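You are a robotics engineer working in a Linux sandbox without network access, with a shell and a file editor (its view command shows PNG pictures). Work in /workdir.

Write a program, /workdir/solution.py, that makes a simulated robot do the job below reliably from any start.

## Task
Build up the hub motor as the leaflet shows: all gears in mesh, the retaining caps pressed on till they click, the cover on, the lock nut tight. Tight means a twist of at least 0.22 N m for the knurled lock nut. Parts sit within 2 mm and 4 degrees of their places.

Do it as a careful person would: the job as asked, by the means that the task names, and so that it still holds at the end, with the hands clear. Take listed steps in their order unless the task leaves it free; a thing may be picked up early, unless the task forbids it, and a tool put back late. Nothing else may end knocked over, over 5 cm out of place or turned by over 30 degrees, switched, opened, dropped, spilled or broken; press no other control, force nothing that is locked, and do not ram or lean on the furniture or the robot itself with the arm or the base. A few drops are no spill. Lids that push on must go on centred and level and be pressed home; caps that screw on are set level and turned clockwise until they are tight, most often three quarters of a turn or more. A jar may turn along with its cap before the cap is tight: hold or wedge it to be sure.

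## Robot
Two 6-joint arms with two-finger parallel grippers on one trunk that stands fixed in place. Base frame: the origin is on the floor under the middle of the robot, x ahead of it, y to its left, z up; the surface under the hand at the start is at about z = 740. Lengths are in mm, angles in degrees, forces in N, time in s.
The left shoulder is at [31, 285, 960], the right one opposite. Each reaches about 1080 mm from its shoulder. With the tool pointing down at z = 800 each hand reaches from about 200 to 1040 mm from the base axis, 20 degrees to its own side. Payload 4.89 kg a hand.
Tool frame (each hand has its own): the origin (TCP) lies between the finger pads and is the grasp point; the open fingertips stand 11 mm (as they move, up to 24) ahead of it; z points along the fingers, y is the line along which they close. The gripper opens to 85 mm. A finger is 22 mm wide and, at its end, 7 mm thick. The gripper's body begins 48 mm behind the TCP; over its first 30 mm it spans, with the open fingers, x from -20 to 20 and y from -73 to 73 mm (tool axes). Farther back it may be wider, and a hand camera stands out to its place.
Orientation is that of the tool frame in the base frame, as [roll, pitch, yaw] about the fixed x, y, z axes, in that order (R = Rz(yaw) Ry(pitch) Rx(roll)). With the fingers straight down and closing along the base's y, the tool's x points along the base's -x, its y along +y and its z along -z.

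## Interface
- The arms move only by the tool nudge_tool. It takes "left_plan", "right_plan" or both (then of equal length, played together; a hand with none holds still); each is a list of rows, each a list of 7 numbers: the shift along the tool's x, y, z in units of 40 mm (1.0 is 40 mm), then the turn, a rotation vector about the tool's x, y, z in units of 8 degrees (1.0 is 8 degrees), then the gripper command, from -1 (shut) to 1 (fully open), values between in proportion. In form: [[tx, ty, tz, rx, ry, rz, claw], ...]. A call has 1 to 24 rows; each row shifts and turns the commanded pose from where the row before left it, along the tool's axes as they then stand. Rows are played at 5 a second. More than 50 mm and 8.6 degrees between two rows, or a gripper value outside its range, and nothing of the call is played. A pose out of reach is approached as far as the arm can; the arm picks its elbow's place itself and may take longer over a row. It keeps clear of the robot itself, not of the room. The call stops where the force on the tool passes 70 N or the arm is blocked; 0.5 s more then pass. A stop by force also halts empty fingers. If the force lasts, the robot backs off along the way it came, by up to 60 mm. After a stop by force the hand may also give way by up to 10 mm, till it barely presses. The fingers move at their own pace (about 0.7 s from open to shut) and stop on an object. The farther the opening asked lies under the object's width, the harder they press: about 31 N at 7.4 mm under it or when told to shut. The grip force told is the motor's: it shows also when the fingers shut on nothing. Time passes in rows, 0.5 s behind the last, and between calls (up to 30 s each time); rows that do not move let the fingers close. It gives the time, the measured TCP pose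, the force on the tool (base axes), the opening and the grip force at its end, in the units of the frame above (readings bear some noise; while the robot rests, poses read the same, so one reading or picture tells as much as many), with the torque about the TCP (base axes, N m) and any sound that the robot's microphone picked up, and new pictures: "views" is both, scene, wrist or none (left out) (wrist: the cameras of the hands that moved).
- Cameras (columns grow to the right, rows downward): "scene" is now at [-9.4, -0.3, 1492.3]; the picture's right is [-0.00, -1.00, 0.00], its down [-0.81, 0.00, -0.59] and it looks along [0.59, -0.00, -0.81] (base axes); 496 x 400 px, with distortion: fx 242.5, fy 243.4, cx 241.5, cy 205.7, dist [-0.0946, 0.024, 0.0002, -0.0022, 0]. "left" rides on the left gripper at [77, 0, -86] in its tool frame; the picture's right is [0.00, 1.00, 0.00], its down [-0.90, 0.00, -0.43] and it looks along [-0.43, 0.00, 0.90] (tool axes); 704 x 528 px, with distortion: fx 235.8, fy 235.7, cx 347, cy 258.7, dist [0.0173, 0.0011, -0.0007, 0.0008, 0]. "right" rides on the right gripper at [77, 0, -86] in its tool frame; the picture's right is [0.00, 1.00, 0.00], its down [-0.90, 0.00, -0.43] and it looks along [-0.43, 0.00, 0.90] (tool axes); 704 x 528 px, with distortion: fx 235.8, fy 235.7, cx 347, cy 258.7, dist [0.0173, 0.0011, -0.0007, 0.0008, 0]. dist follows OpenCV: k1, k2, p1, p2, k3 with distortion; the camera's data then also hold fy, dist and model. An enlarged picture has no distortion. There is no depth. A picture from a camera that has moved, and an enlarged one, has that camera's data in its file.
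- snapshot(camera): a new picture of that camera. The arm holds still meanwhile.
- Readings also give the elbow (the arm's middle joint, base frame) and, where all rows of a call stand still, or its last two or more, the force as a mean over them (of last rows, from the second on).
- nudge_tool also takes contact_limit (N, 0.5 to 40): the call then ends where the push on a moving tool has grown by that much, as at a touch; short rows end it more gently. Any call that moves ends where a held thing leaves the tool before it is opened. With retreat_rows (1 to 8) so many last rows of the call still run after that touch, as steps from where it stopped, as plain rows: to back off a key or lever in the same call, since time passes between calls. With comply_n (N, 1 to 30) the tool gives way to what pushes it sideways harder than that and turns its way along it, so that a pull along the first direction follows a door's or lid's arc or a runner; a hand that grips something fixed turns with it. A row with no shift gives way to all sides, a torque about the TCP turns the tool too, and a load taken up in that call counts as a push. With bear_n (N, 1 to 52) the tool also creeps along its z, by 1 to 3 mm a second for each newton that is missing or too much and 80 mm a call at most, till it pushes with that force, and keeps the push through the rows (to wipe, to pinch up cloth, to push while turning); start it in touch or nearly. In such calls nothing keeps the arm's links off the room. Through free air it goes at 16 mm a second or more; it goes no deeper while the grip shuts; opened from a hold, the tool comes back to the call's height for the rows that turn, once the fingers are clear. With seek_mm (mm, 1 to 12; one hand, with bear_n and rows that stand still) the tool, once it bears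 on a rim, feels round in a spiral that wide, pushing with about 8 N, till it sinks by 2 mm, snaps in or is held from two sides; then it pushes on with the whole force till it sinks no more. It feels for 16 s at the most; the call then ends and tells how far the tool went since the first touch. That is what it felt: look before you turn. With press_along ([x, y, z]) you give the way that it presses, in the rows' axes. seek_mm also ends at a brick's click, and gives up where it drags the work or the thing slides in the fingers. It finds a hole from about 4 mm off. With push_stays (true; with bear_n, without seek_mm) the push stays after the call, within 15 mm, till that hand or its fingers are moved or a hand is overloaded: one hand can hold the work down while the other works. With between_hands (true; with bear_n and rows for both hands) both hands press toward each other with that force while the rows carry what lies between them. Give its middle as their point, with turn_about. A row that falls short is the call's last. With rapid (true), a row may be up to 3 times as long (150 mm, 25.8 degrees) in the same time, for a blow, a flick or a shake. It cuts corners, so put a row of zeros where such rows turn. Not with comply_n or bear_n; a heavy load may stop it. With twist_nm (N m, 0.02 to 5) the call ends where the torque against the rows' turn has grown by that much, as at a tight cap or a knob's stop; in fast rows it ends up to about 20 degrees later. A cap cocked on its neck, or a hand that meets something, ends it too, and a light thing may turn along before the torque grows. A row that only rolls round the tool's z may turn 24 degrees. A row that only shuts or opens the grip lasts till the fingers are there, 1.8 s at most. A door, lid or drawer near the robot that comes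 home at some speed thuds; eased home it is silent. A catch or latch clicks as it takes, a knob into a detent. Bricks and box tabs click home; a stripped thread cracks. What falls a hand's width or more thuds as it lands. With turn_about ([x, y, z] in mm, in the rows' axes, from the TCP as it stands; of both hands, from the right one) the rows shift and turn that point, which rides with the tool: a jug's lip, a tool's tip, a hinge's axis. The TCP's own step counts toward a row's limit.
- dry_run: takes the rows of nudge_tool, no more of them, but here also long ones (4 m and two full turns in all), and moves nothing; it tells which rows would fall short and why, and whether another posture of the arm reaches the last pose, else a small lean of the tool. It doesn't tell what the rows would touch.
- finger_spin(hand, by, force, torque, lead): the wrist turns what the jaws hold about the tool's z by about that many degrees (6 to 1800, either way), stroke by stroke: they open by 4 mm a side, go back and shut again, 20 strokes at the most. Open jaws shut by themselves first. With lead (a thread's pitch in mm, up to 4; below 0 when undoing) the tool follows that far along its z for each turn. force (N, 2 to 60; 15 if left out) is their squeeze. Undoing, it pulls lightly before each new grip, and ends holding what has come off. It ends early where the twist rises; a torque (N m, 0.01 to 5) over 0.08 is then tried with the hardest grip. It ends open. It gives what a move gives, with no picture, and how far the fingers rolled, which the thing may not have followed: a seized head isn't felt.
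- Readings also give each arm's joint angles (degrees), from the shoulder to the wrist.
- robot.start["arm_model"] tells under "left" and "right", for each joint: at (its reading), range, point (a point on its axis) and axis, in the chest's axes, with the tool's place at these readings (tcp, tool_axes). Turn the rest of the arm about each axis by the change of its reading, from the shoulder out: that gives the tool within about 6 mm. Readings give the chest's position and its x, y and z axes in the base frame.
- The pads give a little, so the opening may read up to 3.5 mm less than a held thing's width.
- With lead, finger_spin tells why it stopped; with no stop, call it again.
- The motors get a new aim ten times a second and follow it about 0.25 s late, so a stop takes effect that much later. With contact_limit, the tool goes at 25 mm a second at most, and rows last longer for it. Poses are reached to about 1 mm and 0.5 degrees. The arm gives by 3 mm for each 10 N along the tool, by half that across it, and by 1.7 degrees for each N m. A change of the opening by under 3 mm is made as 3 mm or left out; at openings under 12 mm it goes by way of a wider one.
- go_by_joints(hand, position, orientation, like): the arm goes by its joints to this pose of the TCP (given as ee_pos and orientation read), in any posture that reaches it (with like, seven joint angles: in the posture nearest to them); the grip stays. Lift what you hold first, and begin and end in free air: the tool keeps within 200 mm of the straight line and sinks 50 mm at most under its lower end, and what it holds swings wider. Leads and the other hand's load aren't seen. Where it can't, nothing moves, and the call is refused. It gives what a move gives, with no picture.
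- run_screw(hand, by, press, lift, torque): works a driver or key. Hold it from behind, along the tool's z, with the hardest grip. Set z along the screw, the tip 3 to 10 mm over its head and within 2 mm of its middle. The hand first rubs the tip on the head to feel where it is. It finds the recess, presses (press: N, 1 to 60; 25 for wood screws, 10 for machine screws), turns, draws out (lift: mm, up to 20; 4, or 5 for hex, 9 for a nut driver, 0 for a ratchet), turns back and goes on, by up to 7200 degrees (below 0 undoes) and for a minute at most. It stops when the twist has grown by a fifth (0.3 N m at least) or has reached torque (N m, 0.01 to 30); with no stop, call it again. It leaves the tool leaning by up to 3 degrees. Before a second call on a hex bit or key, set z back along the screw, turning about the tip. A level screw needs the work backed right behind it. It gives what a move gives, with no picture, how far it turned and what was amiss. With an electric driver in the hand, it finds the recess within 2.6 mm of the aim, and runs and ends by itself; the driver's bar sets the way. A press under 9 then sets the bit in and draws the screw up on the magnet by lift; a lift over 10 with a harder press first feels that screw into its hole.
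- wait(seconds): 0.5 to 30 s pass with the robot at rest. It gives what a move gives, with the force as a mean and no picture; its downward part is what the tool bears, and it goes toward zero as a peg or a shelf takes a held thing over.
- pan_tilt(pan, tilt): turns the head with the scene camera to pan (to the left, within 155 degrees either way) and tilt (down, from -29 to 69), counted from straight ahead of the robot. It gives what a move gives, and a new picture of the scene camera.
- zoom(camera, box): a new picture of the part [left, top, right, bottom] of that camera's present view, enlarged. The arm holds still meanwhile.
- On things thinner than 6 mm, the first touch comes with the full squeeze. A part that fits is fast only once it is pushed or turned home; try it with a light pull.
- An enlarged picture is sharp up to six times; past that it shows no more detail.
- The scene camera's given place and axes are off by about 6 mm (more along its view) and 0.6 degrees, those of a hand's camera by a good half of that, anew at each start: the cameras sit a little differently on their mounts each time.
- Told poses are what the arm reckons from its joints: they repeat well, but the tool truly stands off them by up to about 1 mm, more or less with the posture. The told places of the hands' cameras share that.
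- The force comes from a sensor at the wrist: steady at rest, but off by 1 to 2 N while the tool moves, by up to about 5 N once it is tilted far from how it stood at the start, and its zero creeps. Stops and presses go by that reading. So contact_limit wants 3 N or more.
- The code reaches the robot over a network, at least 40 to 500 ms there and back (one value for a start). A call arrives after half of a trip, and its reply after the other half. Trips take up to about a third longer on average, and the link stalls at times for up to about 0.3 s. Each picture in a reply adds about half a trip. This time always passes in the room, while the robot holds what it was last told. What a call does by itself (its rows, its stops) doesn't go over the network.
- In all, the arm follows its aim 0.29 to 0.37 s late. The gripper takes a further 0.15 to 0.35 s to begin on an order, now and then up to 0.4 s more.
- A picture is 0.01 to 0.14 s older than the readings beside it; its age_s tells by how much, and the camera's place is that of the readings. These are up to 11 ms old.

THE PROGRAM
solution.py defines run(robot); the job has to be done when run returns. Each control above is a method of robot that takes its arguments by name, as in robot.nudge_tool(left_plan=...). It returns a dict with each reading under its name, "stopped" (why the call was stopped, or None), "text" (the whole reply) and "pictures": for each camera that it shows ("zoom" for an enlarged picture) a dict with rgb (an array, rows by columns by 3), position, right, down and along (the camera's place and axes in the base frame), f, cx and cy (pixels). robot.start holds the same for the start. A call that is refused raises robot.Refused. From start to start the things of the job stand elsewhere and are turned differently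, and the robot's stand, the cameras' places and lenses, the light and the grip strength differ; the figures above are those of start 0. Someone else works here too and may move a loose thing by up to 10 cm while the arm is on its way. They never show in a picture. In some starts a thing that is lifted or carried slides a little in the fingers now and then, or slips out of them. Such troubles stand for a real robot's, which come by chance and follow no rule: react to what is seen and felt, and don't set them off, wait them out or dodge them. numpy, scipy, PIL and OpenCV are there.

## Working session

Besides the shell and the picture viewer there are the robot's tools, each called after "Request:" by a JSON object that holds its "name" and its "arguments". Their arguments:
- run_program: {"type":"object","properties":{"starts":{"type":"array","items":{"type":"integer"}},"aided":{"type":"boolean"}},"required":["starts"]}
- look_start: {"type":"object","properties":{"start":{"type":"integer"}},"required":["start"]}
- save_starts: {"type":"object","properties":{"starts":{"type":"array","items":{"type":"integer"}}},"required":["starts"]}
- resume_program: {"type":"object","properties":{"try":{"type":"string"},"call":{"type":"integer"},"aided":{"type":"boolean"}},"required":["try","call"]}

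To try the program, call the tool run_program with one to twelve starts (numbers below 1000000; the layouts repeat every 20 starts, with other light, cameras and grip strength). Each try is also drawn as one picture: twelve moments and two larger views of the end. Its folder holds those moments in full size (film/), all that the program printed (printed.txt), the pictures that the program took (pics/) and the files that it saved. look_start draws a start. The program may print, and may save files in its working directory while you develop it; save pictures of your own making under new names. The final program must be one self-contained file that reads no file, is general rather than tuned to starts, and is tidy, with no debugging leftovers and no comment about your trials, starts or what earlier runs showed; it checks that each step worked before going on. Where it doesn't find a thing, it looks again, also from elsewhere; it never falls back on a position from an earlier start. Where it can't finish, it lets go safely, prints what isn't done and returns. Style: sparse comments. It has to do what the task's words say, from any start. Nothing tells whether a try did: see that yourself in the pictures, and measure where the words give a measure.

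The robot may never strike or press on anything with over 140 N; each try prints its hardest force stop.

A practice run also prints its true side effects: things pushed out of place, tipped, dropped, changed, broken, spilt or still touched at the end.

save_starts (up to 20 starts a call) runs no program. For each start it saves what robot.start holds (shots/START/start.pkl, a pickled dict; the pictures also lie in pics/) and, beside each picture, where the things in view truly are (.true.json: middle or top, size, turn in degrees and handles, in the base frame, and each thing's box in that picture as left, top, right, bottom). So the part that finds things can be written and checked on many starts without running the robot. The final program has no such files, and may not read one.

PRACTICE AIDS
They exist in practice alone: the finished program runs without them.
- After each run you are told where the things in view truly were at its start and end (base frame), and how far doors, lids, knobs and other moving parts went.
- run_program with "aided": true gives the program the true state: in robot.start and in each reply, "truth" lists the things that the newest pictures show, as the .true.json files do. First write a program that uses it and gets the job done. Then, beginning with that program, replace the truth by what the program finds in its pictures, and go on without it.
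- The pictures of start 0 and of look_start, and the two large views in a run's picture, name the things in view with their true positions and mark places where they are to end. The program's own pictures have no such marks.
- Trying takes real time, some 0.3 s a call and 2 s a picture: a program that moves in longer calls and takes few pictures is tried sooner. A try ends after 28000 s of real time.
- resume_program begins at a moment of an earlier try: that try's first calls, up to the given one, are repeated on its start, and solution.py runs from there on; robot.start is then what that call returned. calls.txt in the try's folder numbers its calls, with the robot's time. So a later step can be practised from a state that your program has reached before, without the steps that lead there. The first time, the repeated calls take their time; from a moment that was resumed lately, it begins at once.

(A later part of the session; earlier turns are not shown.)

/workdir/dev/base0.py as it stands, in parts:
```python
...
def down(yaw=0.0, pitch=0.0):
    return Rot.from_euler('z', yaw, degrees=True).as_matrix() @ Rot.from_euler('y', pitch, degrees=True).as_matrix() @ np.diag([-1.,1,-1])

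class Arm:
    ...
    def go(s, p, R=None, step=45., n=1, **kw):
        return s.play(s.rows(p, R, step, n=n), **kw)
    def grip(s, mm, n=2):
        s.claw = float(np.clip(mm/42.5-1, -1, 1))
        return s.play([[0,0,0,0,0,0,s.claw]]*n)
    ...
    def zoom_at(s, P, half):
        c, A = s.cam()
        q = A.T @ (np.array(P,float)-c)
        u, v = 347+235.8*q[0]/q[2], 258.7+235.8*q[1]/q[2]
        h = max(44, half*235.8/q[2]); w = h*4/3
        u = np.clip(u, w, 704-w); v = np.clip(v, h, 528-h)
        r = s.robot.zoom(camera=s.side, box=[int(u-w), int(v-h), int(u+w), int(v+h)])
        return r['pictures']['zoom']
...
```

```bash
cd /workdir; ls runs/005*; cat runs/005*/printed.txt | cut -c1-100; cat > tmp/outl.py <<'EOF'
import pickle,numpy as np,cv2,glob
o=pickle.load(open(glob.glob('runs/005*/outline.pkl')[0],'rb'))
ims=[]
for pic,p,R,op in o:
    X,Z=np.meshgrid(np.arange(-130,130,.55),np.arange(260,-40,-.55))
    P=np.stack([p[0]+X,p[1]+0*X,p[2]+Z],-1)-pic['position']
    w=P@pic['along'];u=P@pic['right']/w*pic['f']+pic['cx'];v=P@pic['down']/w*pic['f']+pic['cy']
    im=cv2.remap(pic['rgb'],u.astype('f4'),v.astype('f4'),1)
    im=(255*(im/255.)**.6).astype('u1')
    for x in range(-120,121,20):
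        c=int((x+130)/.55); im[::4,c]=(0,255,0); cv2.putText(im,str(x),(c-10,12),0,.33,(255,255,0))
    for z in range(-20,260,20):
        c=int((260-z)/.55); im[c,::4]=(0,255,0); cv2.putText(im,str(z),(0,c),0,.33,(255,255,0))
    ims.append(im)
cv2.imwrite('tmp/a.png',np.vstack([np.hstack(ims[:3]),np.hstack(ims[3:])])[:,:,::-1])
EOF
python3 tmp/outl.py
```

```text
calls.txt
film
film.png
outline.pkl
pics
printed.txt
solution.py
a 1.7 [519.8 219.  900.7] [180.0, -0.1, 180.0] [ 0.  -0.1  0.3] 85.3 None
+.25x 2.8 [519.9 219.3 900.6] [180.0, 0.0, 180.0] [ 0.  -0.1  0.2] 85.3 None
+.25x 3.9 [520.9 219.3 900.2] [180.0, 0.0, 180.0] [ 0.1 -0.1  0.1] 85.3 None
+.25x 5.0 [520.9 219.3 900.2] [180.0, 0.0, 180.0] [-0.3 -0.1  0.2] 85.3 None
+.25x 6.0 [520.9 219.3 900.2] [180.0, 0.0, 180.0] [-0.2  0.1 -0.2] 85.3 None
+.25x 7.1 [520.9 219.3 900.2] [180.0, 0.0, 180.0] [-0.2  0.   0.1] 85.3 None
+.25x 8.2 [520.9 219.3 900.2] [180.0, 0.0, 180.0] [ 0.  -0.1  0.1] 85.3 None
+.25x 9.2 [521.9 219.4 900.4] [180.0, 0.0, 180.0] [ 0.   0.3 -0.1] 85.3 None
+.25x 10.2 [521.9 219.4 900.4] [180.0, 0.0, 180.0] [ 0.1 -0.1 -0.1] 85.3 None
+.25x 11.2 [521.9 219.3 900.4] [180.0, 0.0, 180.0] [-0.2  0.2 -0.1] 85.3 None
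+.25x 12.3 [521.9 219.3 900.4] [180.0, 0.0, 180.0] [0.2 0.2 0.1] 85.3 None
+.25x 13.3 [521.9 219.4 900.4] [180.0, 0.0, 180.0] [-0.3  0.2 -0.3] 85.3 None
+.25x 14.4 [523.  219.2 900.3] [180.0, 0.0, 180.0] [-0.4  0.2 -0.2] 85.3 None
b 16.0 [523.1 219.2 900.3] [180.0, 0.0, -150.1] [ 0.4 -0.2  0. ] 85.3 None
+.25x 17.0 [523.1 219.2 900.3] [180.0, 0.0, -150.0] [ 0.1 -0.2 -0.1] 85.3 None
+.25x 18.0 [523.  219.2 900.3] [180.0, 0.0, -150.0] [ 0.  -0.2 -0.1] 85.3 None
+.25x 19.1 [523.1 219.2 900.3] [180.0, 0.0, -150.0] [ 0.3 -0.5 -0.4] 85.3 None
+.25x 20.1 [523.1 219.2 900.3] [180.0, 0.0, -150.0] [ 0.3 -0.2 -0.2] 85.3 None
+.25x 21.2 [523.1 220.1 900.5] [180.0, 0.0, -150.0] [ 0.  -0.2 -0.1] 85.3 None
+.25x 22.3 [523.9 220.3 900.3] [180.0, 0.0, -150.0] [ 0.2 -0.1  0.1] 85.3 None
+.25x 23.3 [523.9 220.3 900.4] [180.0, 0.0, -150.0] [ 0.1 -0.3 -0.1] 85.3 None
+.25x 24.4 [524.  220.3 900.4] [180.0, 0.0, -150.0] [ 0.1 -0.1 -0.2] 85.3 None
+.25x 25.4 [523.9 220.3 900.4] [180.0, 0.0, -150.0] [0.1 0.  0.1] 85.3 None
+.25x 26.4 [524.  220.3 900.4] [180.0, 0.0, -150.0] [ 0.3 -0.3 -0.2] 85.3 None
+.25x 27.5 [524.  220.3 900.4] [180.0, 0.0, -150.0] [-0.1 -0.2 -0.1] 85.3 None
+.25x 28.6 [524.9 220.3 900.4] [180.0, 0.0, -150.0] [-0.1 -0.3  0.2] 85.3 None
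+.25x cl 29.6 [524.9 220.3 900.5] [180.0, 0.0, -150.0] [ 0.  -0.5  0. ] 85.3 None
+.25x cl 30.6 [525.1 220.9 900.4] [180.0, 0.0, -150.0] [ 0.3 -0.2 -0.1] 85.3 None
+.25x cl 31.7 [525.1 221.  900.4] [180.0, 0.0, -150.0] [-0.2 -0.7  0.1] 85.3 None
updown 32.9 [525.  220.9 900.6] [180.0, 0.0, -150.0] [ 0.2 -0.2  0.1] 85.3 None
updown 34.2 [524.7 220.9 900.8] [180.0, 0.0, -150.0] [-0.2 -0.1 -0.1] 85.3 None
updown 35.4 [525.5 220.8 900.3] [180.0, 0.0, -150.0] [ 0.  -0.5  0.1] 85.3 None
w 38.3 [525.4 220.8 900.3] [180.0, 0.0, -150.0] [-0.1 -0.4  0.1] 85.3 None
```

View /workdir/tmp/a.png

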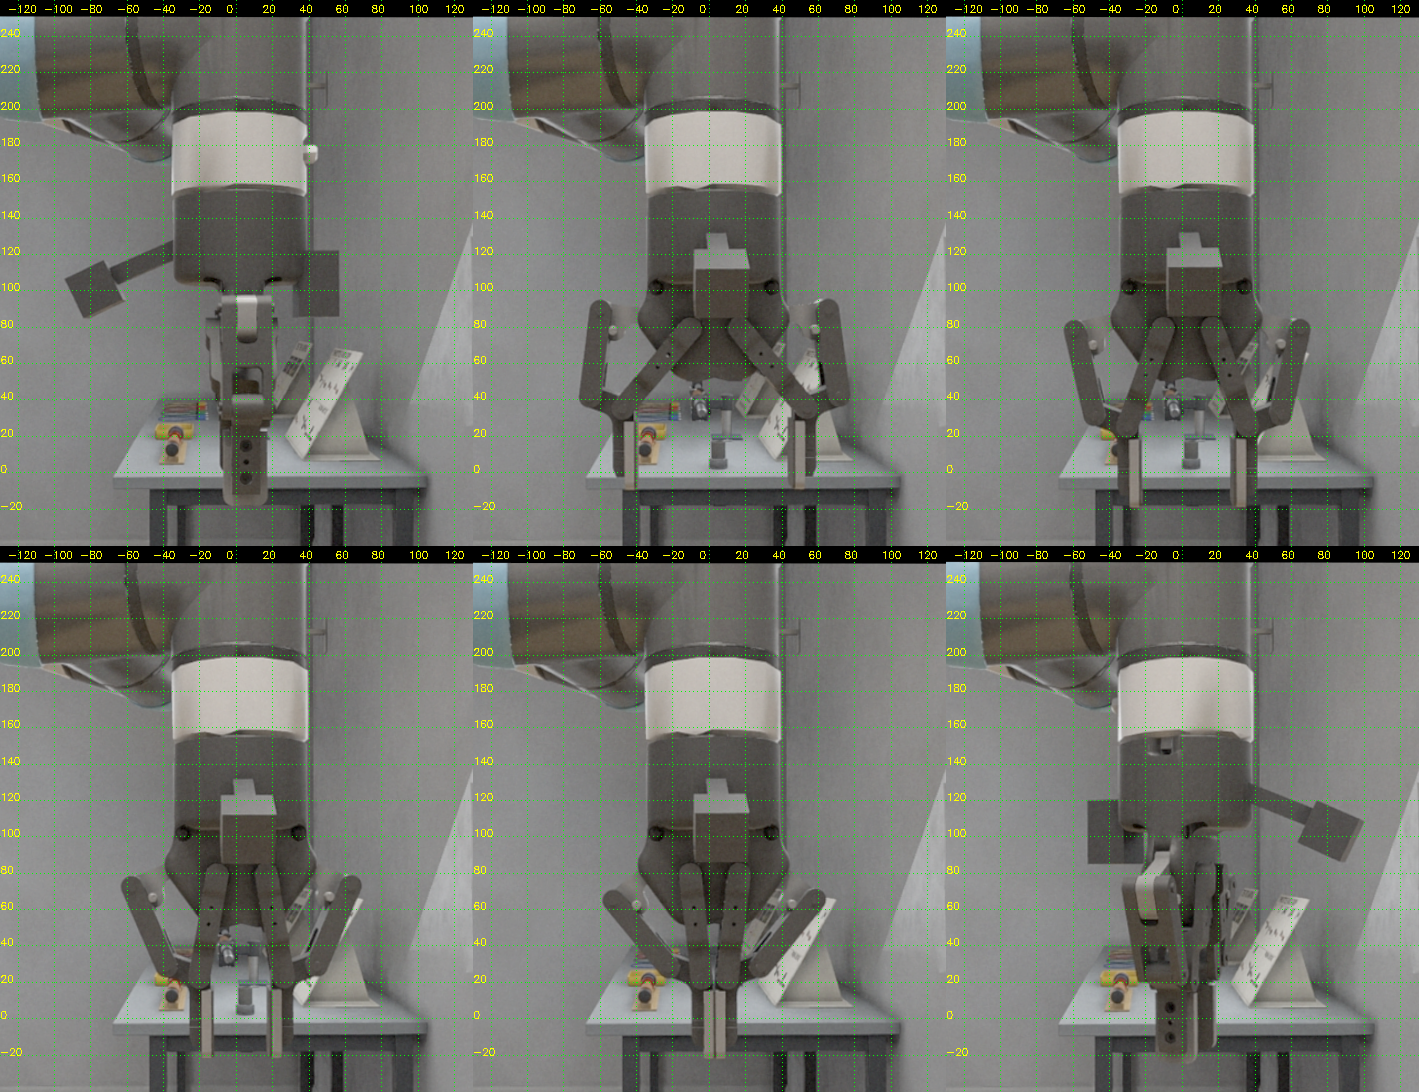

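```bash
cd /workdir; cat > dev/v0.py <<'EOF'
import numpy as np, cv2
class View:
    def __init__(self, pic):
        self.rgb = pic['rgb']
        self.pos = np.array(pic['position'], float)
        self.axes = np.array([pic['right'], pic['down'], pic['along']], float).T
        self.f = np.array([pic['f'], pic.get('fy') or pic['f']])
        self.c = np.array([pic['cx'], pic['cy']])
        d = pic.get('dist'); self.dist = None if d is None else np.array(d, float)
    def project(self, P):
        q = (np.asarray(P, float) - self.pos) @ self.axes
        z = np.maximum(q[..., 2], 1e-3)
        x, y = q[..., 0]/z, q[..., 1]/z
        if self.dist is not None:
            k1,k2,p1,p2,k3 = self.dist
            r2 = np.minimum(x*x+y*y, 5); g = 1+r2*(k1+r2*(k2+r2*k3))
            x, y = x*g+2*p1*x*y+p2*(r2+2*x*x), y*g+p1*(r2+2*y*y)+2*p2*x*y
        return np.stack([x,y],-1)*self.f+self.c
    def plan(self, x0,x1,y0,y1,z,res):
        X,Y = np.meshgrid(np.arange(x0,x1,res),np.arange(y0,y1,res),indexing='ij')
        uv = self.project(np.stack([X,Y,X*0+z],-1)).astype('f4')
        return cv2.remap(self.rgb, uv[...,0], uv[...,1], cv2.INTER_LINEAR)
EOF
cat > tmp/hub0.py <<'EOF'
import sys; sys.path.insert(0,'dev')
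from v0 import *
import pickle,json
def find_hub(v):
    res=3.
    im=v.plan(300,900,-400,400,803,res).astype('f4')
    L=np.log(im.mean(2)+8)
    a=np.arange(24)*np.pi/12
    def sh(r,t): return np.roll(L,(-int(round(r*np.cos(t)/res)),-int(round(r*np.sin(t)/res))),(0,1))
    D=np.stack([sh(51,t)-sh(62,t) for t in a])
    S=np.sort(D,0)[2:12].mean(0)
    i,j=np.unravel_index(S.argmax(),S.shape)
    S2=S.copy(); S2[max(0,i-8):i+8,max(0,j-8):j+8]=0
    return 300+i*res,-400+j*res,round(float(S.max()),2),round(float(S2.max()),2)
H={}
for s in range(20):
    d=pickle.load(open(f'shots/{s}/start.pkl','rb'))
    lf=[t for c in ('scene','left','right') for t in json.load(open(f'shots/{s}/pics/000_{c}.true.json'))['things'] if t['name']=='leaflet']
    print(s,[find_hub(View(d['pictures'][c])) for c in ('scene','left','right')],[(t['centre'],t['yaw']) for t in lf[:1]])
EOF
python3 tmp/hub0.py
```

```text
0 [(np.float64(561.0), np.float64(-4.0), 0.67, 0.05), (np.float64(555.0), np.float64(-1.0), 0.97, 0.09), (np.float64(558.0), np.float64(-16.0), 0.83, 0.11)] []
1 [(np.float64(672.0), np.float64(-49.0), 0.79, 0.05), (np.float64(654.0), np.float64(-49.0), 0.86, 0.06), (np.float64(654.0), np.float64(-49.0), 0.86, 0.05)] []
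2 [(np.float64(558.0), np.float64(-7.0), 0.63, 0.09), (np.float64(558.0), np.float64(-1.0), 0.89, 0.06), (np.float64(552.0), np.float64(2.0), 0.9, 0.11)] [([880.0, -59.0, 873.0], -89.0)]
3 [(np.float64(540.0), np.float64(-100.0), 0.91, 0.06), (np.float64(549.0), np.float64(-97.0), 0.82, 0.12), (np.float64(558.0), np.float64(-100.0), 0.92, 0.13)] [([878.0, -150.0, 873.0], -90.0)]
4 [(np.float64(603.0), np.float64(-46.0), 0.86, 0.04), (np.float64(600.0), np.float64(-40.0), 0.93, 0.05), (np.float64(606.0), np.float64(-64.0), 0.98, 0.06)] []
5 [(np.float64(657.0), np.float64(-55.0), 0.6, 0.05), (np.float64(651.0), np.float64(-46.0), 0.9, 0.06), (np.float64(648.0), np.float64(-46.0), 0.9, 0.13)] []
6 [(np.float64(540.0), np.float64(101.0), 0.9, 0.04), (np.float64(558.0), np.float64(101.0), 0.88, 0.05), (np.float64(549.0), np.float64(86.0), 0.77, 0.12)] [([870.0, 60.0, 873.0], -90.0)]
7 [(np.float64(621.0), np.float64(-37.0), 0.7, 0.05), (np.float64(603.0), np.float64(-46.0), 0.91, 0.1), (np.float64(603.0), np.float64(-61.0), 0.92, 0.04)] []
8 [(np.float64(552.0), np.float64(62.0), 0.94, 0.06), (np.float64(558.0), np.float64(56.0), 0.94, 0.06), (np.float64(555.0), np.float64(44.0), 0.92, 0.18)] []
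9 [(np.float64(549.0), np.float64(47.0), 0.92, 0.03), (np.float64(849.0), np.float64(-55.0), 0.06, 0.05), (np.float64(555.0), np.float64(50.0), 0.97, 0.12)] []
10 [(np.float64(564.0), np.float64(47.0), 0.79, 0.03), (np.float64(555.0), np.float64(53.0), 0.99, 0.05), (np.float64(549.0), np.float64(47.0), 0.93, 0.14)] []
11 [(np.float64(609.0), np.float64(-43.0), 0.65, 0.09), (np.float64(603.0), np.float64(-40.0), 0.93, 0.05), (np.float64(603.0), np.float64(-49.0), 0.97, 0.04)] []
12 [(np.float64(615.0), np.float64(59.0), 0.8, 0.07), (np.float64(603.0), np.float64(47.0), 0.97, 0.07), (np.float64(609.0), np.float64(56.0), 0.86, 0.04)] []
13 [(np.float64(648.0), np.float64(-49.0), 0.85, 0.05), (np.float64(660.0), np.float64(-58.0), 0.9, 0.07), (np.float64(648.0), np.float64(-61.0), 0.9, 0.13)] [([931.0, -98.0, 873.0], -87.0)]
14 [(np.float64(555.0), np.float64(-1.0), 0.85, 0.06), (np.float64(552.0), np.float64(-1.0), 0.93, 0.08), (np.float64(549.0), np.float64(5.0), 0.93, 0.05)] [([870.0, -40.0, 873.0], -90.0)]
15 [(np.float64(636.0), np.float64(50.0), 0.69, 0.07), (np.float64(657.0), np.float64(50.0), 0.95, 0.07), (np.float64(654.0), np.float64(47.0), 0.82, 0.04)] [([969.0, 89.0, 873.0], -89.0)]
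16 [(np.float64(558.0), np.float64(-37.0), 0.71, 0.05), (np.float64(555.0), np.float64(-46.0), 0.99, 0.07), (np.float64(555.0), np.float64(-58.0), 0.75, 0.12)] [([869.0, -81.0, 873.0], -90.0)]
17 [(np.float64(549.0), np.float64(5.0), 0.88, 0.04), (np.float64(558.0), np.float64(-1.0), 0.87, 0.05), (np.float64(555.0), np.float64(-1.0), 0.95, 0.13)] []
18 [(np.float64(555.0), np.float64(59.0), 0.8, 0.03), (np.float64(549.0), np.float64(56.0), 1.01, 0.07), (np.float64(555.0), np.float64(41.0), 0.94, 0.09)] []
19 [(np.float64(606.0), np.float64(53.0), 0.8, 0.04), (np.float64(600.0), np.float64(56.0), 0.9, 0.1), (np.float64(606.0), np.float64(50.0), 0.86, 0.08)] []
```

```bash
cd /workdir; df -h . | tail -1; cat > dev/t4.py <<'EOF'
import json
LOG=[]
def find_hub(v):
    res=3.
    im=v.plan(300,900,-400,400,803,res).astype('f4')
    L=np.log(im.mean(2)+8)
    a=np.arange(24)*np.pi/12
    def sh(r,t): return np.roll(L,(-int(round(r*np.cos(t)/res)),-int(round(r*np.sin(t)/res))),(0,1))
    D=np.stack([sh(51,t)-sh(62,t) for t in a])
    S=np.sort(D,0)[2:12].mean(0)
    i,j=np.unravel_index(S.argmax(),S.shape)
    return np.array([300+i*res,-400+j*res,803.]),S.max()
def run(robot):
    truth=robot.start['truth']
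    hub=max([find_hub(View(p)) for p in robot.start['pictures'].values()],key=lambda t:t[1])[0]
    A={s:Arm(robot,s) for s in ('left','right')}
    def log(a,tag,**k):
        LOG.append(dict(tag=tag,side=a.side,p=a.p.tolist(),R=a.R.tolist(),op=a.opening,**k))
    for s,sg in (('left',1),('right',-1)):
        a=A[s]; a.go([a.p[0],a.p[1],1060]); a.go([450,sg*450,1060],down())
    for s,sg in (('left',1),('right',-1)):
        a=A[s]
        for dx in (-110,70):
            a.go([hub[0]+dx,hub[1]+sg*200,1060],down())
            r=robot.zoom(camera=s,box=[160,30,544,318]); log(a,'survey',truth=r.get('truth'))
        n=-sg*30
        for yaw,d in ((n,(0,0,170)),(n,(50,0,130)),(n,(0,60,130)),(n,(0,-60,130)),(n,(0,0,95)),(n+90,(0,0,95)),(n,None),(n-90,(0,0,95))):
            if d is None: a.go(a.p,down(yaw)); continue
            a.go(hub+d,down(yaw)); a.zoom_at(hub+[0,0,15],72); log(a,'hub',hub=hub.tolist())
        a.go(a.p,down(n)); a.grip(0,4)
        a.go([hub[0],hub[1],900],down(n))
        a.go([hub[0],hub[1],870],down(n),step=2,contact_limit=4); print('axle touch',a.p)
        a.go([hub[0],hub[1],930],down(n)); a.grip(85,1)
        seen=set()
        for t in truth:
            c=np.array(t['centre'])
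            if t['name'] in ('battery cell','leaflet'): continue
            if (t['name'] in ('ring gear','sun gear','side cover','knurled lock nut'))!=(s=='left'): continue
            if t['name'] in seen and t['name']!='retaining cap': continue
            seen.add(t['name'])
            a.go([c[0],c[1],930],down(0))
            r=robot.zoom(camera=s,box=[171,60,523,324]); log(a,'near',truth=r.get('truth'),name=t['name'])
            big=t['size'][0]>60
            top=np.array([c[0],c[1],t['foot_top_z'][1]])
            if np.hypot(*(c-hub)[:2])>170 or c[0]<hub[0]:
                a.go(top+[0,0,70 if big else 45],down(0))
            else:
                a.go(top+[0,0,70],down(0))
            a.zoom_at(top,75 if big else 28); log(a,'part',name=t['name'],top=top.tolist(),yaw=t['yaw'])
            a.go([c[0],c[1],930],down(0))
        a.go([450,sg*450,1060],down())
    json.dump(LOG,open('log.json','w'))
EOF
cat dev/base0.py dev/v0.py dev/t4.py > solution.py
```

```text
/dev/vda        252G  1.5G   80G   2% /
```

Request:
{"name": "run_program", "arguments": {"starts": [0,1,2,5,9,16], "aided": true}}

```text
start 0: the program ran to its end; ended at 142 s after 101 calls; force stops 0; side effects: none; picture: runs/006_start0/film.png
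truly, at the start (base frame, mm): ring gear middle [424.0, 107.0, 746.0], turned -1.0 degrees; sun gear middle [437.0, 304.0, 749.0], turned 56.0 degrees; ball bearing middle [674.0, 49.0, 746.0], turned 106.0 degrees; planet gear middle [661.0, -352.0, 747.0], turned -86.0 degrees; ball bearing middle [431.0, 14.0, 746.0], turned -29.0 degrees; planet gear middle [722.0, -102.0, 747.0], turned -79.0 degrees; ball bearing middle [417.0, -94.0, 746.0], turned 53.0 degrees; planet gear middle [696.0, -29.0, 747.0], turned 156.0 degrees; side cover middle [690.0, 166.0, 760.0], turned -89.0 degrees; retaining cap middle [499.0, -308.0, 744.0], turned 130.0 degrees; retaining cap middle [563.0, -135.0, 744.0], turned -41.0 degrees; retaining cap middle [698.0, -267.0, 744.0], turned -16.0 degrees; knurled lock nut middle [460.0, 384.0, 746.0], turned 40.0 degrees; battery cell middle [591.0, -720.0, 781.0], turned -90.0 degrees; battery cell middle [541.0, -720.0, 781.0], turned -90.0 degrees
truly, at the end (base frame, mm): ring gear middle [424.0, 107.0, 746.0], turned -1.0 degrees; sun gear middle [437.0, 304.0, 749.0], turned 56.0 degrees; ball bearing middle [674.0, 49.0, 746.0], turned 106.0 degrees; planet gear middle [661.0, -352.0, 747.0], turned -86.0 degrees; ball bearing middle [431.0, 14.0, 746.0], turned -29.0 degrees; planet gear middle [722.0, -102.0, 747.0], turned -79.0 degrees; ball bearing middle [417.0, -94.0, 746.0], turned 53.0 degrees; planet gear middle [696.0, -29.0, 747.0], turned 156.0 degrees; side cover middle [690.0, 166.0, 760.0], turned -89.0 degrees; retaining cap middle [499.0, -308.0, 744.0], turned 130.0 degrees; retaining cap middle [563.0, -135.0, 744.0], turned -41.0 degrees; retaining cap middle [698.0, -267.0, 744.0], turned -16.0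 degrees; knurled lock nut middle [460.0, 384.0, 746.0], turned 40.0 degrees; battery cell middle [541.0, -720.0, 781.0], turned -90.0 degrees; battery cell middle [591.0, -720.0, 781.0], turned -90.0 degrees; battery cell middle [541.0, -770.0, 781.0], turned -90.0 degrees
stopped stopped in row 11 (left hand): the force on the tool changed by as much as was asked; the commanded pose now lies on the row's line, as far along as the tool got
axle touch [ 5.555e+02 -6.000e-01  8.819e+02]
stopped stopped in row 12 (right hand): the force on the tool changed by as much as was asked; the commanded pose now lies on the row's line, as far along as the tool got
axle touch [ 5.552e+02 -7.000e-01  8.817e+02]

start 1: the program ran to its end; ended at 146 s after 101 calls; force stops 0; side effects: none; picture: runs/006_start1/film.png
truly, at the start (base frame, mm): ring gear middle [479.0, 21.0, 746.0], turned -107.0 degrees; sun gear middle [601.0, 221.0, 749.0], turned 173.0 degrees; ball bearing middle [723.0, -218.0, 746.0], turned -124.0 degrees; planet gear middle [799.0, 5.0, 747.0], turned 97.0 degrees; ball bearing middle [717.0, -290.0, 746.0], turned 143.0 degrees; planet gear middle [786.0, -232.0, 747.0], turned 57.0 degrees; ball bearing middle [768.0, -386.0, 746.0], turned 19.0 degrees; planet gear middle [542.0, -203.0, 747.0], turned -110.0 degrees; side cover middle [767.0, 163.0, 760.0], turned -68.0 degrees; retaining cap middle [481.0, -274.0, 744.0], turned 79.0 degrees; retaining cap middle [497.0, -383.0, 744.0], turned -157.0 degrees; retaining cap middle [782.0, -66.0, 744.0], turned -27.0 degrees; knurled lock nut middle [666.0, 307.0, 746.0], turned -170.0 degrees
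truly, at the end (base frame, mm): ring gear middle [479.0, 21.0, 746.0], turned -107.0 degrees; sun gear middle [601.0, 221.0, 749.0], turned 173.0 degrees; ball bearing middle [723.0, -218.0, 746.0], turned -124.0 degrees; planet gear middle [799.0, 5.0, 747.0], turned 97.0 degrees; ball bearing middle [717.0, -290.0, 746.0], turned 143.0 degrees; planet gear middle [786.0, -232.0, 747.0], turned 57.0 degrees; ball bearing middle [768.0, -386.0, 746.0], turned 19.0 degrees; planet gear middle [542.0, -203.0, 747.0], turned -110.0 degrees; side cover middle [767.0, 163.0, 760.0], turned -68.0 degrees; retaining cap middle [481.0, -274.0, 744.0], turned 79.0 degrees; retaining cap middle [497.0, -383.0, 744.0], turned -157.0 degrees; retaining cap middle [782.0, -66.0, 744.0], turned -27.0 degrees; knurled lock nut middle [666.0, 307.0, 746.0], turned -170.0 degrees
stopped stopped in row 12 (left hand): the force on the tool changed by as much as was asked; the commanded pose now lies on the row's line, as far along as the tool got
axle touch [653.9 -48.8 881.6]
stopped stopped in row 12 (right hand): the force on the tool changed by as much as was asked; the commanded pose now lies on the row's line, as far along as the tool got
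axle touch [653.7 -48.7 881.7]

start 2: the program ran to its end; ended at 127 s after 101 calls; force stops 0; side effects: none; picture: runs/006_start2/film.png
truly, at the start (base frame, mm): ring gear middle [454.0, 121.0, 746.0], turned 80.0 degrees; sun gear middle [709.0, 40.0, 749.0], turned 143.0 degrees; ball bearing middle [502.0, -344.0, 746.0], turned 32.0 degrees; planet gear middle [373.0, -151.0, 747.0], turned -4.0 degrees; ball bearing middle [681.0, -39.0, 746.0], turned -68.0 degrees; planet gear middle [473.0, -277.0, 747.0], turned 89.0 degrees; ball bearing middle [496.0, -141.0, 746.0], turned -16.0 degrees; planet gear middle [590.0, -158.0, 747.0], turned 26.0 degrees; side cover middle [746.0, 298.0, 760.0], turned -143.0 degrees; retaining cap middle [653.0, -237.0, 744.0], turned 48.0 degrees; retaining cap middle [650.0, -136.0, 744.0], turned -108.0 degrees; retaining cap middle [697.0, -298.0, 744.0], turned -142.0 degrees; knurled lock nut middle [358.0, 244.0, 746.0], turned 20.0 degrees; leaflet middle [880.0, -59.0, 873.0], turned -89.0 degrees
truly, at the end (base frame, mm): ring gear middle [454.0, 121.0, 746.0], turned 80.0 degrees; sun gear middle [709.0, 40.0, 749.0], turned 143.0 degrees; ball bearing middle [436.0, -314.0, 746.0], turned 34.0 degrees; planet gear middle [373.0, -151.0, 747.0], turned -4.0 degrees; ball bearing middle [681.0, -39.0, 746.0], turned -68.0 degrees; planet gear middle [473.0, -277.0, 747.0], turned 89.0 degrees; ball bearing middle [496.0, -141.0, 746.0], turned -16.0 degrees; planet gear middle [590.0, -158.0, 747.0], turned 26.0 degrees; side cover middle [746.0, 298.0, 760.0], turned -143.0 degrees; retaining cap middle [653.0, -237.0, 744.0], turned 48.0 degrees; retaining cap middle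 [650.0, -136.0, 744.0], turned -108.0 degrees; retaining cap middle [697.0, -298.0, 744.0], turned -142.0 degrees; knurled lock nut middle [358.0, 244.0, 746.0], turned 20.0 degrees; battery cell middle [541.0, -720.0, 781.0], turned -90.0 degrees; battery cell middle [591.0, -720.0, 781.0], turned -90.0 degrees; battery cell middle [541.0, -770.0, 781.0], turned -90.0 degrees
stopped stopped in row 12 (left hand): the force on the tool changed by as much as was asked; the commanded pose now lies on the row's line, as far along as the tool got
axle touch [551.6   2.  882. ]
stopped stopped in row 12 (right hand): the force on the tool changed by as much as was asked; the commanded pose now lies on the row's line, as far along as the tool got
axle touch [551.9   1.8 881.2]

start 5: the program ran to its end; ended at 116 s after 101 calls; force stops 0; side effects: none; picture: runs/006_start5/film.png
truly, at the start (base frame, mm): ring gear middle [517.0, 60.0, 746.0], turned 151.0 degrees; sun gear middle [617.0, 190.0, 749.0], turned 60.0 degrees; ball bearing middle [758.0, -189.0, 746.0], turned 103.0 degrees; planet gear middle [680.0, -301.0, 747.0], turned -66.0 degrees; ball bearing middle [587.0, -234.0, 746.0], turned -168.0 degrees; planet gear middle [800.0, -18.0, 747.0], turned 157.0 degrees; ball bearing middle [656.0, -157.0, 746.0], turned 37.0 degrees; planet gear middle [756.0, -387.0, 747.0], turned 26.0 degrees; side cover middle [761.0, 179.0, 760.0], turned -178.0 degrees; retaining cap middle [784.0, -332.0, 744.0], turned 0.0 degrees; retaining cap middle [498.0, -343.0, 744.0], turned 119.0 degrees; retaining cap middle [555.0, -305.0, 744.0], turned -120.0 degrees; knurled lock nut middle [551.0, 217.0, 746.0], turned -129.0 degrees
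truly, at the end (base frame, mm): ring gear middle [517.0, 60.0, 746.0], turned 151.0 degrees; sun gear middle [617.0, 190.0, 749.0], turned 60.0 degrees; ball bearing middle [758.0, -189.0, 746.0], turned 103.0 degrees; planet gear middle [680.0, -301.0, 747.0], turned -66.0 degrees; ball bearing middle [587.0, -234.0, 746.0], turned -168.0 degrees; planet gear middle [800.0, -18.0, 747.0], turned 157.0 degrees; ball bearing middle [656.0, -157.0, 746.0], turned 37.0 degrees; planet gear middle [756.0, -387.0, 747.0], turned 26.0 degrees; side cover middle [761.0, 179.0, 760.0], turned -178.0 degrees; retaining cap middle [784.0, -332.0, 744.0], turned 0.0 degrees; retaining cap middle [519.0, -248.0, 744.0], turned 129.0 degrees; retaining cap middle [555.0, -305.0, 744.0], turned -120.0 degrees; knurled lock nut middle [551.0, 217.0, 746.0], turned -129.0 degrees
stopped stopped in row 11 (left hand): the force on the tool changed by as much as was asked; the commanded pose now lies on the row's line, as far along as the tool got
axle touch [650.6 -46.  881.9]
stopped stopped in row 12 (right hand): the force on the tool changed by as much as was asked; the commanded pose now lies on the row's line, as far along as the tool got
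axle touch [650.6 -45.9 881.4]

start 9: the program ran to its end; ended at 140 s after 101 calls; force stops 0; side effects: none; picture: runs/006_start9/film.png
truly, at the start (base frame, mm): ring gear middle [486.0, 271.0, 746.0], turned -142.0 degrees; sun gear middle [622.0, 228.0, 749.0], turned 35.0 degrees; ball bearing middle [376.0, -17.0, 746.0], turned 78.0 degrees; planet gear middle [684.0, -207.0, 747.0], turned -147.0 degrees; ball bearing middle [622.0, -208.0, 746.0], turned -139.0 degrees; planet gear middle [389.0, 79.0, 747.0], turned 135.0 degrees; ball bearing middle [442.0, 143.0, 746.0], turned 90.0 degrees; planet gear middle [705.0, 24.0, 747.0], turned 147.0 degrees; side cover middle [640.0, 454.0, 760.0], turned -26.0 degrees; retaining cap middle [716.0, 82.0, 744.0], turned -71.0 degrees; retaining cap middle [464.0, -304.0, 744.0], turned 98.0 degrees; retaining cap middle [710.0, -149.0, 744.0], turned -165.0 degrees; knurled lock nut middle [661.0, 287.0, 746.0], turned 179.0 degrees
truly, at the end (base frame, mm): ring gear middle [486.0, 271.0, 746.0], turned -142.0 degrees; sun gear middle [622.0, 228.0, 749.0], turned 35.0 degrees; ball bearing middle [317.0, 36.0, 746.0], turned 68.0 degrees; planet gear middle [684.0, -207.0, 747.0], turned -147.0 degrees; ball bearing middle [622.0, -208.0, 746.0], turned -139.0 degrees; planet gear middle [389.0, 79.0, 747.0], turned 135.0 degrees; ball bearing middle [442.0, 143.0, 746.0], turned 90.0 degrees; planet gear middle [705.0, 24.0, 747.0], turned 147.0 degrees; side cover middle [640.0, 454.0, 760.0], turned -26.0 degrees; retaining cap middle [716.0, 82.0, 744.0], turned -71.0 degrees; retaining cap middle [464.0, -304.0, 744.0], turned 98.0 degrees; retaining cap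 middle [710.0, -149.0, 744.0], turned -165.0 degrees; knurled lock nut middle [661.0, 287.0, 746.0], turned 179.0 degrees; battery cell middle [541.0, -670.0, 781.0], turned -90.0 degrees; battery cell middle [591.0, -670.0, 781.0], turned -90.0 degrees; battery cell middle [541.0, -720.0, 781.0], turned -90.0 degrees
stopped stopped in row 12 (left hand): the force on the tool changed by as much as was asked; the commanded pose now lies on the row's line, as far along as the tool got
axle touch [555.5  49.7 882. ]
stopped stopped in row 11 (right hand): the force on the tool changed by as much as was asked; the commanded pose now lies on the row's line, as far along as the tool got
axle touch [554.9  50.6 882. ]

start 16: the program ran to its end; ended at 121 s after 101 calls; force stops 0; side effects: none; picture: runs/006_start16/film.png
truly, at the start (base frame, mm): ring gear middle [423.0, 61.0, 746.0], turned 122.0 degrees; sun gear middle [386.0, 190.0, 749.0], turned 39.0 degrees; ball bearing middle [377.0, -323.0, 746.0], turned 108.0 degrees; planet gear middle [495.0, -374.0, 747.0], turned -62.0 degrees; ball bearing middle [405.0, -257.0, 746.0], turned -143.0 degrees; planet gear middle [398.0, -66.0, 747.0], turned 81.0 degrees; ball bearing middle [616.0, -300.0, 746.0], turned 131.0 degrees; planet gear middle [722.0, -59.0, 747.0], turned 121.0 degrees; side cover middle [693.0, 54.0, 760.0], turned -91.0 degrees; retaining cap middle [393.0, -162.0, 744.0], turned -64.0 degrees; retaining cap middle [695.0, -326.0, 744.0], turned 88.0 degrees; retaining cap middle [522.0, -179.0, 744.0], turned -98.0 degrees; knurled lock nut middle [651.0, 216.0, 746.0], turned 35.0 degrees; leaflet middle [869.0, -81.0, 873.0], turned -90.0 degrees
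truly, at the end (base frame, mm): ring gear middle [423.0, 61.0, 746.0], turned 122.0 degrees; sun gear middle [434.0, 224.0, 749.0], turned 48.0 degrees; ball bearing middle [377.0, -323.0, 746.0], turned 108.0 degrees; planet gear middle [495.0, -374.0, 747.0], turned -62.0 degrees; ball bearing middle [405.0, -257.0, 746.0], turned -143.0 degrees; planet gear middle [398.0, -66.0, 747.0], turned 81.0 degrees; ball bearing middle [616.0, -300.0, 746.0], turned 131.0 degrees; planet gear middle [722.0, -59.0, 747.0], turned 121.0 degrees; side cover middle [693.0, 54.0, 760.0], turned -91.0 degrees; retaining cap middle [393.0, -162.0, 744.0], turned -64.0 degrees; retaining cap middle [695.0, -326.0, 744.0], turned 88.0 degrees; retaining cap middle [522.0, -179.0, 744.0], turned -98.0 degrees; knurled lock nut middle [651.0, 216.0, 746.0], turned 35.0 degrees; battery cell middle [541.0, -770.0, 781.0], turned -90.0 degrees; battery cell middle [591.0, -770.0, 781.0], turned -90.0 degrees
stopped stopped in row 11 (left hand): the force on the tool changed by as much as was asked; the commanded pose now lies on the row's line, as far along as the tool got
axle touch [555.5 -46.1 882.2]
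stopped stopped in row 12 (right hand): the force on the tool changed by as much as was asked; the commanded pose now lies on the row's line, as far along as the tool got
axle touch [554.4 -45.9 881.8]
```

```bash
ls /workdir/runs
```

```text
002_start0
003_start0
004_start0
005_start0
006_start0
006_start1
006_start16
006_start2
006_start5
006_start9
```

```bash
cd /workdir; cat > tmp/data.py <<'EOF'
import json,glob,cv2,numpy as np
def load(run):
    log=json.load(open(run+'/log.json'))
    fs=sorted(f for f in glob.glob(run+'/pics/*.png') if not f.split('/')[-1].startswith('000_'))
    fs.sort(key=lambda f:int(f.split('/')[-1].split('_')[0]))
    assert len(fs)==len(log),(len(fs),len(log))
    for e,f in zip(log,fs):
        e['file']=f
    return log
def pic(e):
    p=json.load(open(e['file'][:-4]+'.json')); p['rgb']=cv2.imread(e['file'])[:,:,::-1].copy(); return p
def sheet(ims,cols,out):
    ims=list(ims)
    h=max(i.shape[0] for i in ims); w=max(i.shape[1] for i in ims)
    ims=[np.pad(i,((0,h-i.shape[0]),(0,w-i.shape[1]),(0,0))) for i in ims]
    while len(ims)%cols: ims.append(ims[0]*0)
    cv2.imwrite(out,np.vstack([np.hstack(ims[i:i+cols]) for i in range(0,len(ims),cols)])[:,:,::-1])
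EOF
cat > tmp/x.py <<'EOF'
import sys; sys.path[:0]=['dev','tmp']
from v0 import *; from data import *
runs=sorted(glob.glob('runs/006_*'))
ims=[];ims2=[];ims3=[]
for r in runs:
    log=load(r)
    P=[e for e in log if e['tag']=='part']
    P.sort(key=lambda e:e['name'])
    for e in P[:7]:
        v=View(pic(e)); t=e['top']; h=70 if e['name'] in('ring gear','side cover') else 27
        ims.append(v.plan(t[0]-h,t[0]+h,t[1]-h,t[1]+h,t[2],h/100)[:200,:200]) 
    ims=ims[:-7]+[None]*0
    sel={e['name']:e for e in P}
    for n in sorted(sel):
        e=sel[n]; v=View(pic(e)); t=e['top']; h=70 if e['name'] in('ring gear','side cover') else 27
        ims2.append(v.plan(t[0]-h,t[0]+h,t[1]-h,t[1]+h,t[2],h/100)[:200,:200]) 
    for e in [e for e in log if e['tag']=='survey']:
        ims3.append(cv2.resize(pic(e)['rgb'],(352,264),interpolation=cv2.INTER_AREA))
sheet(ims2,7,'tmp/a.png'); sheet(ims3,4,'tmp/b.png')
EOF
python3 tmp/x.py
```

```text
(no output)
```

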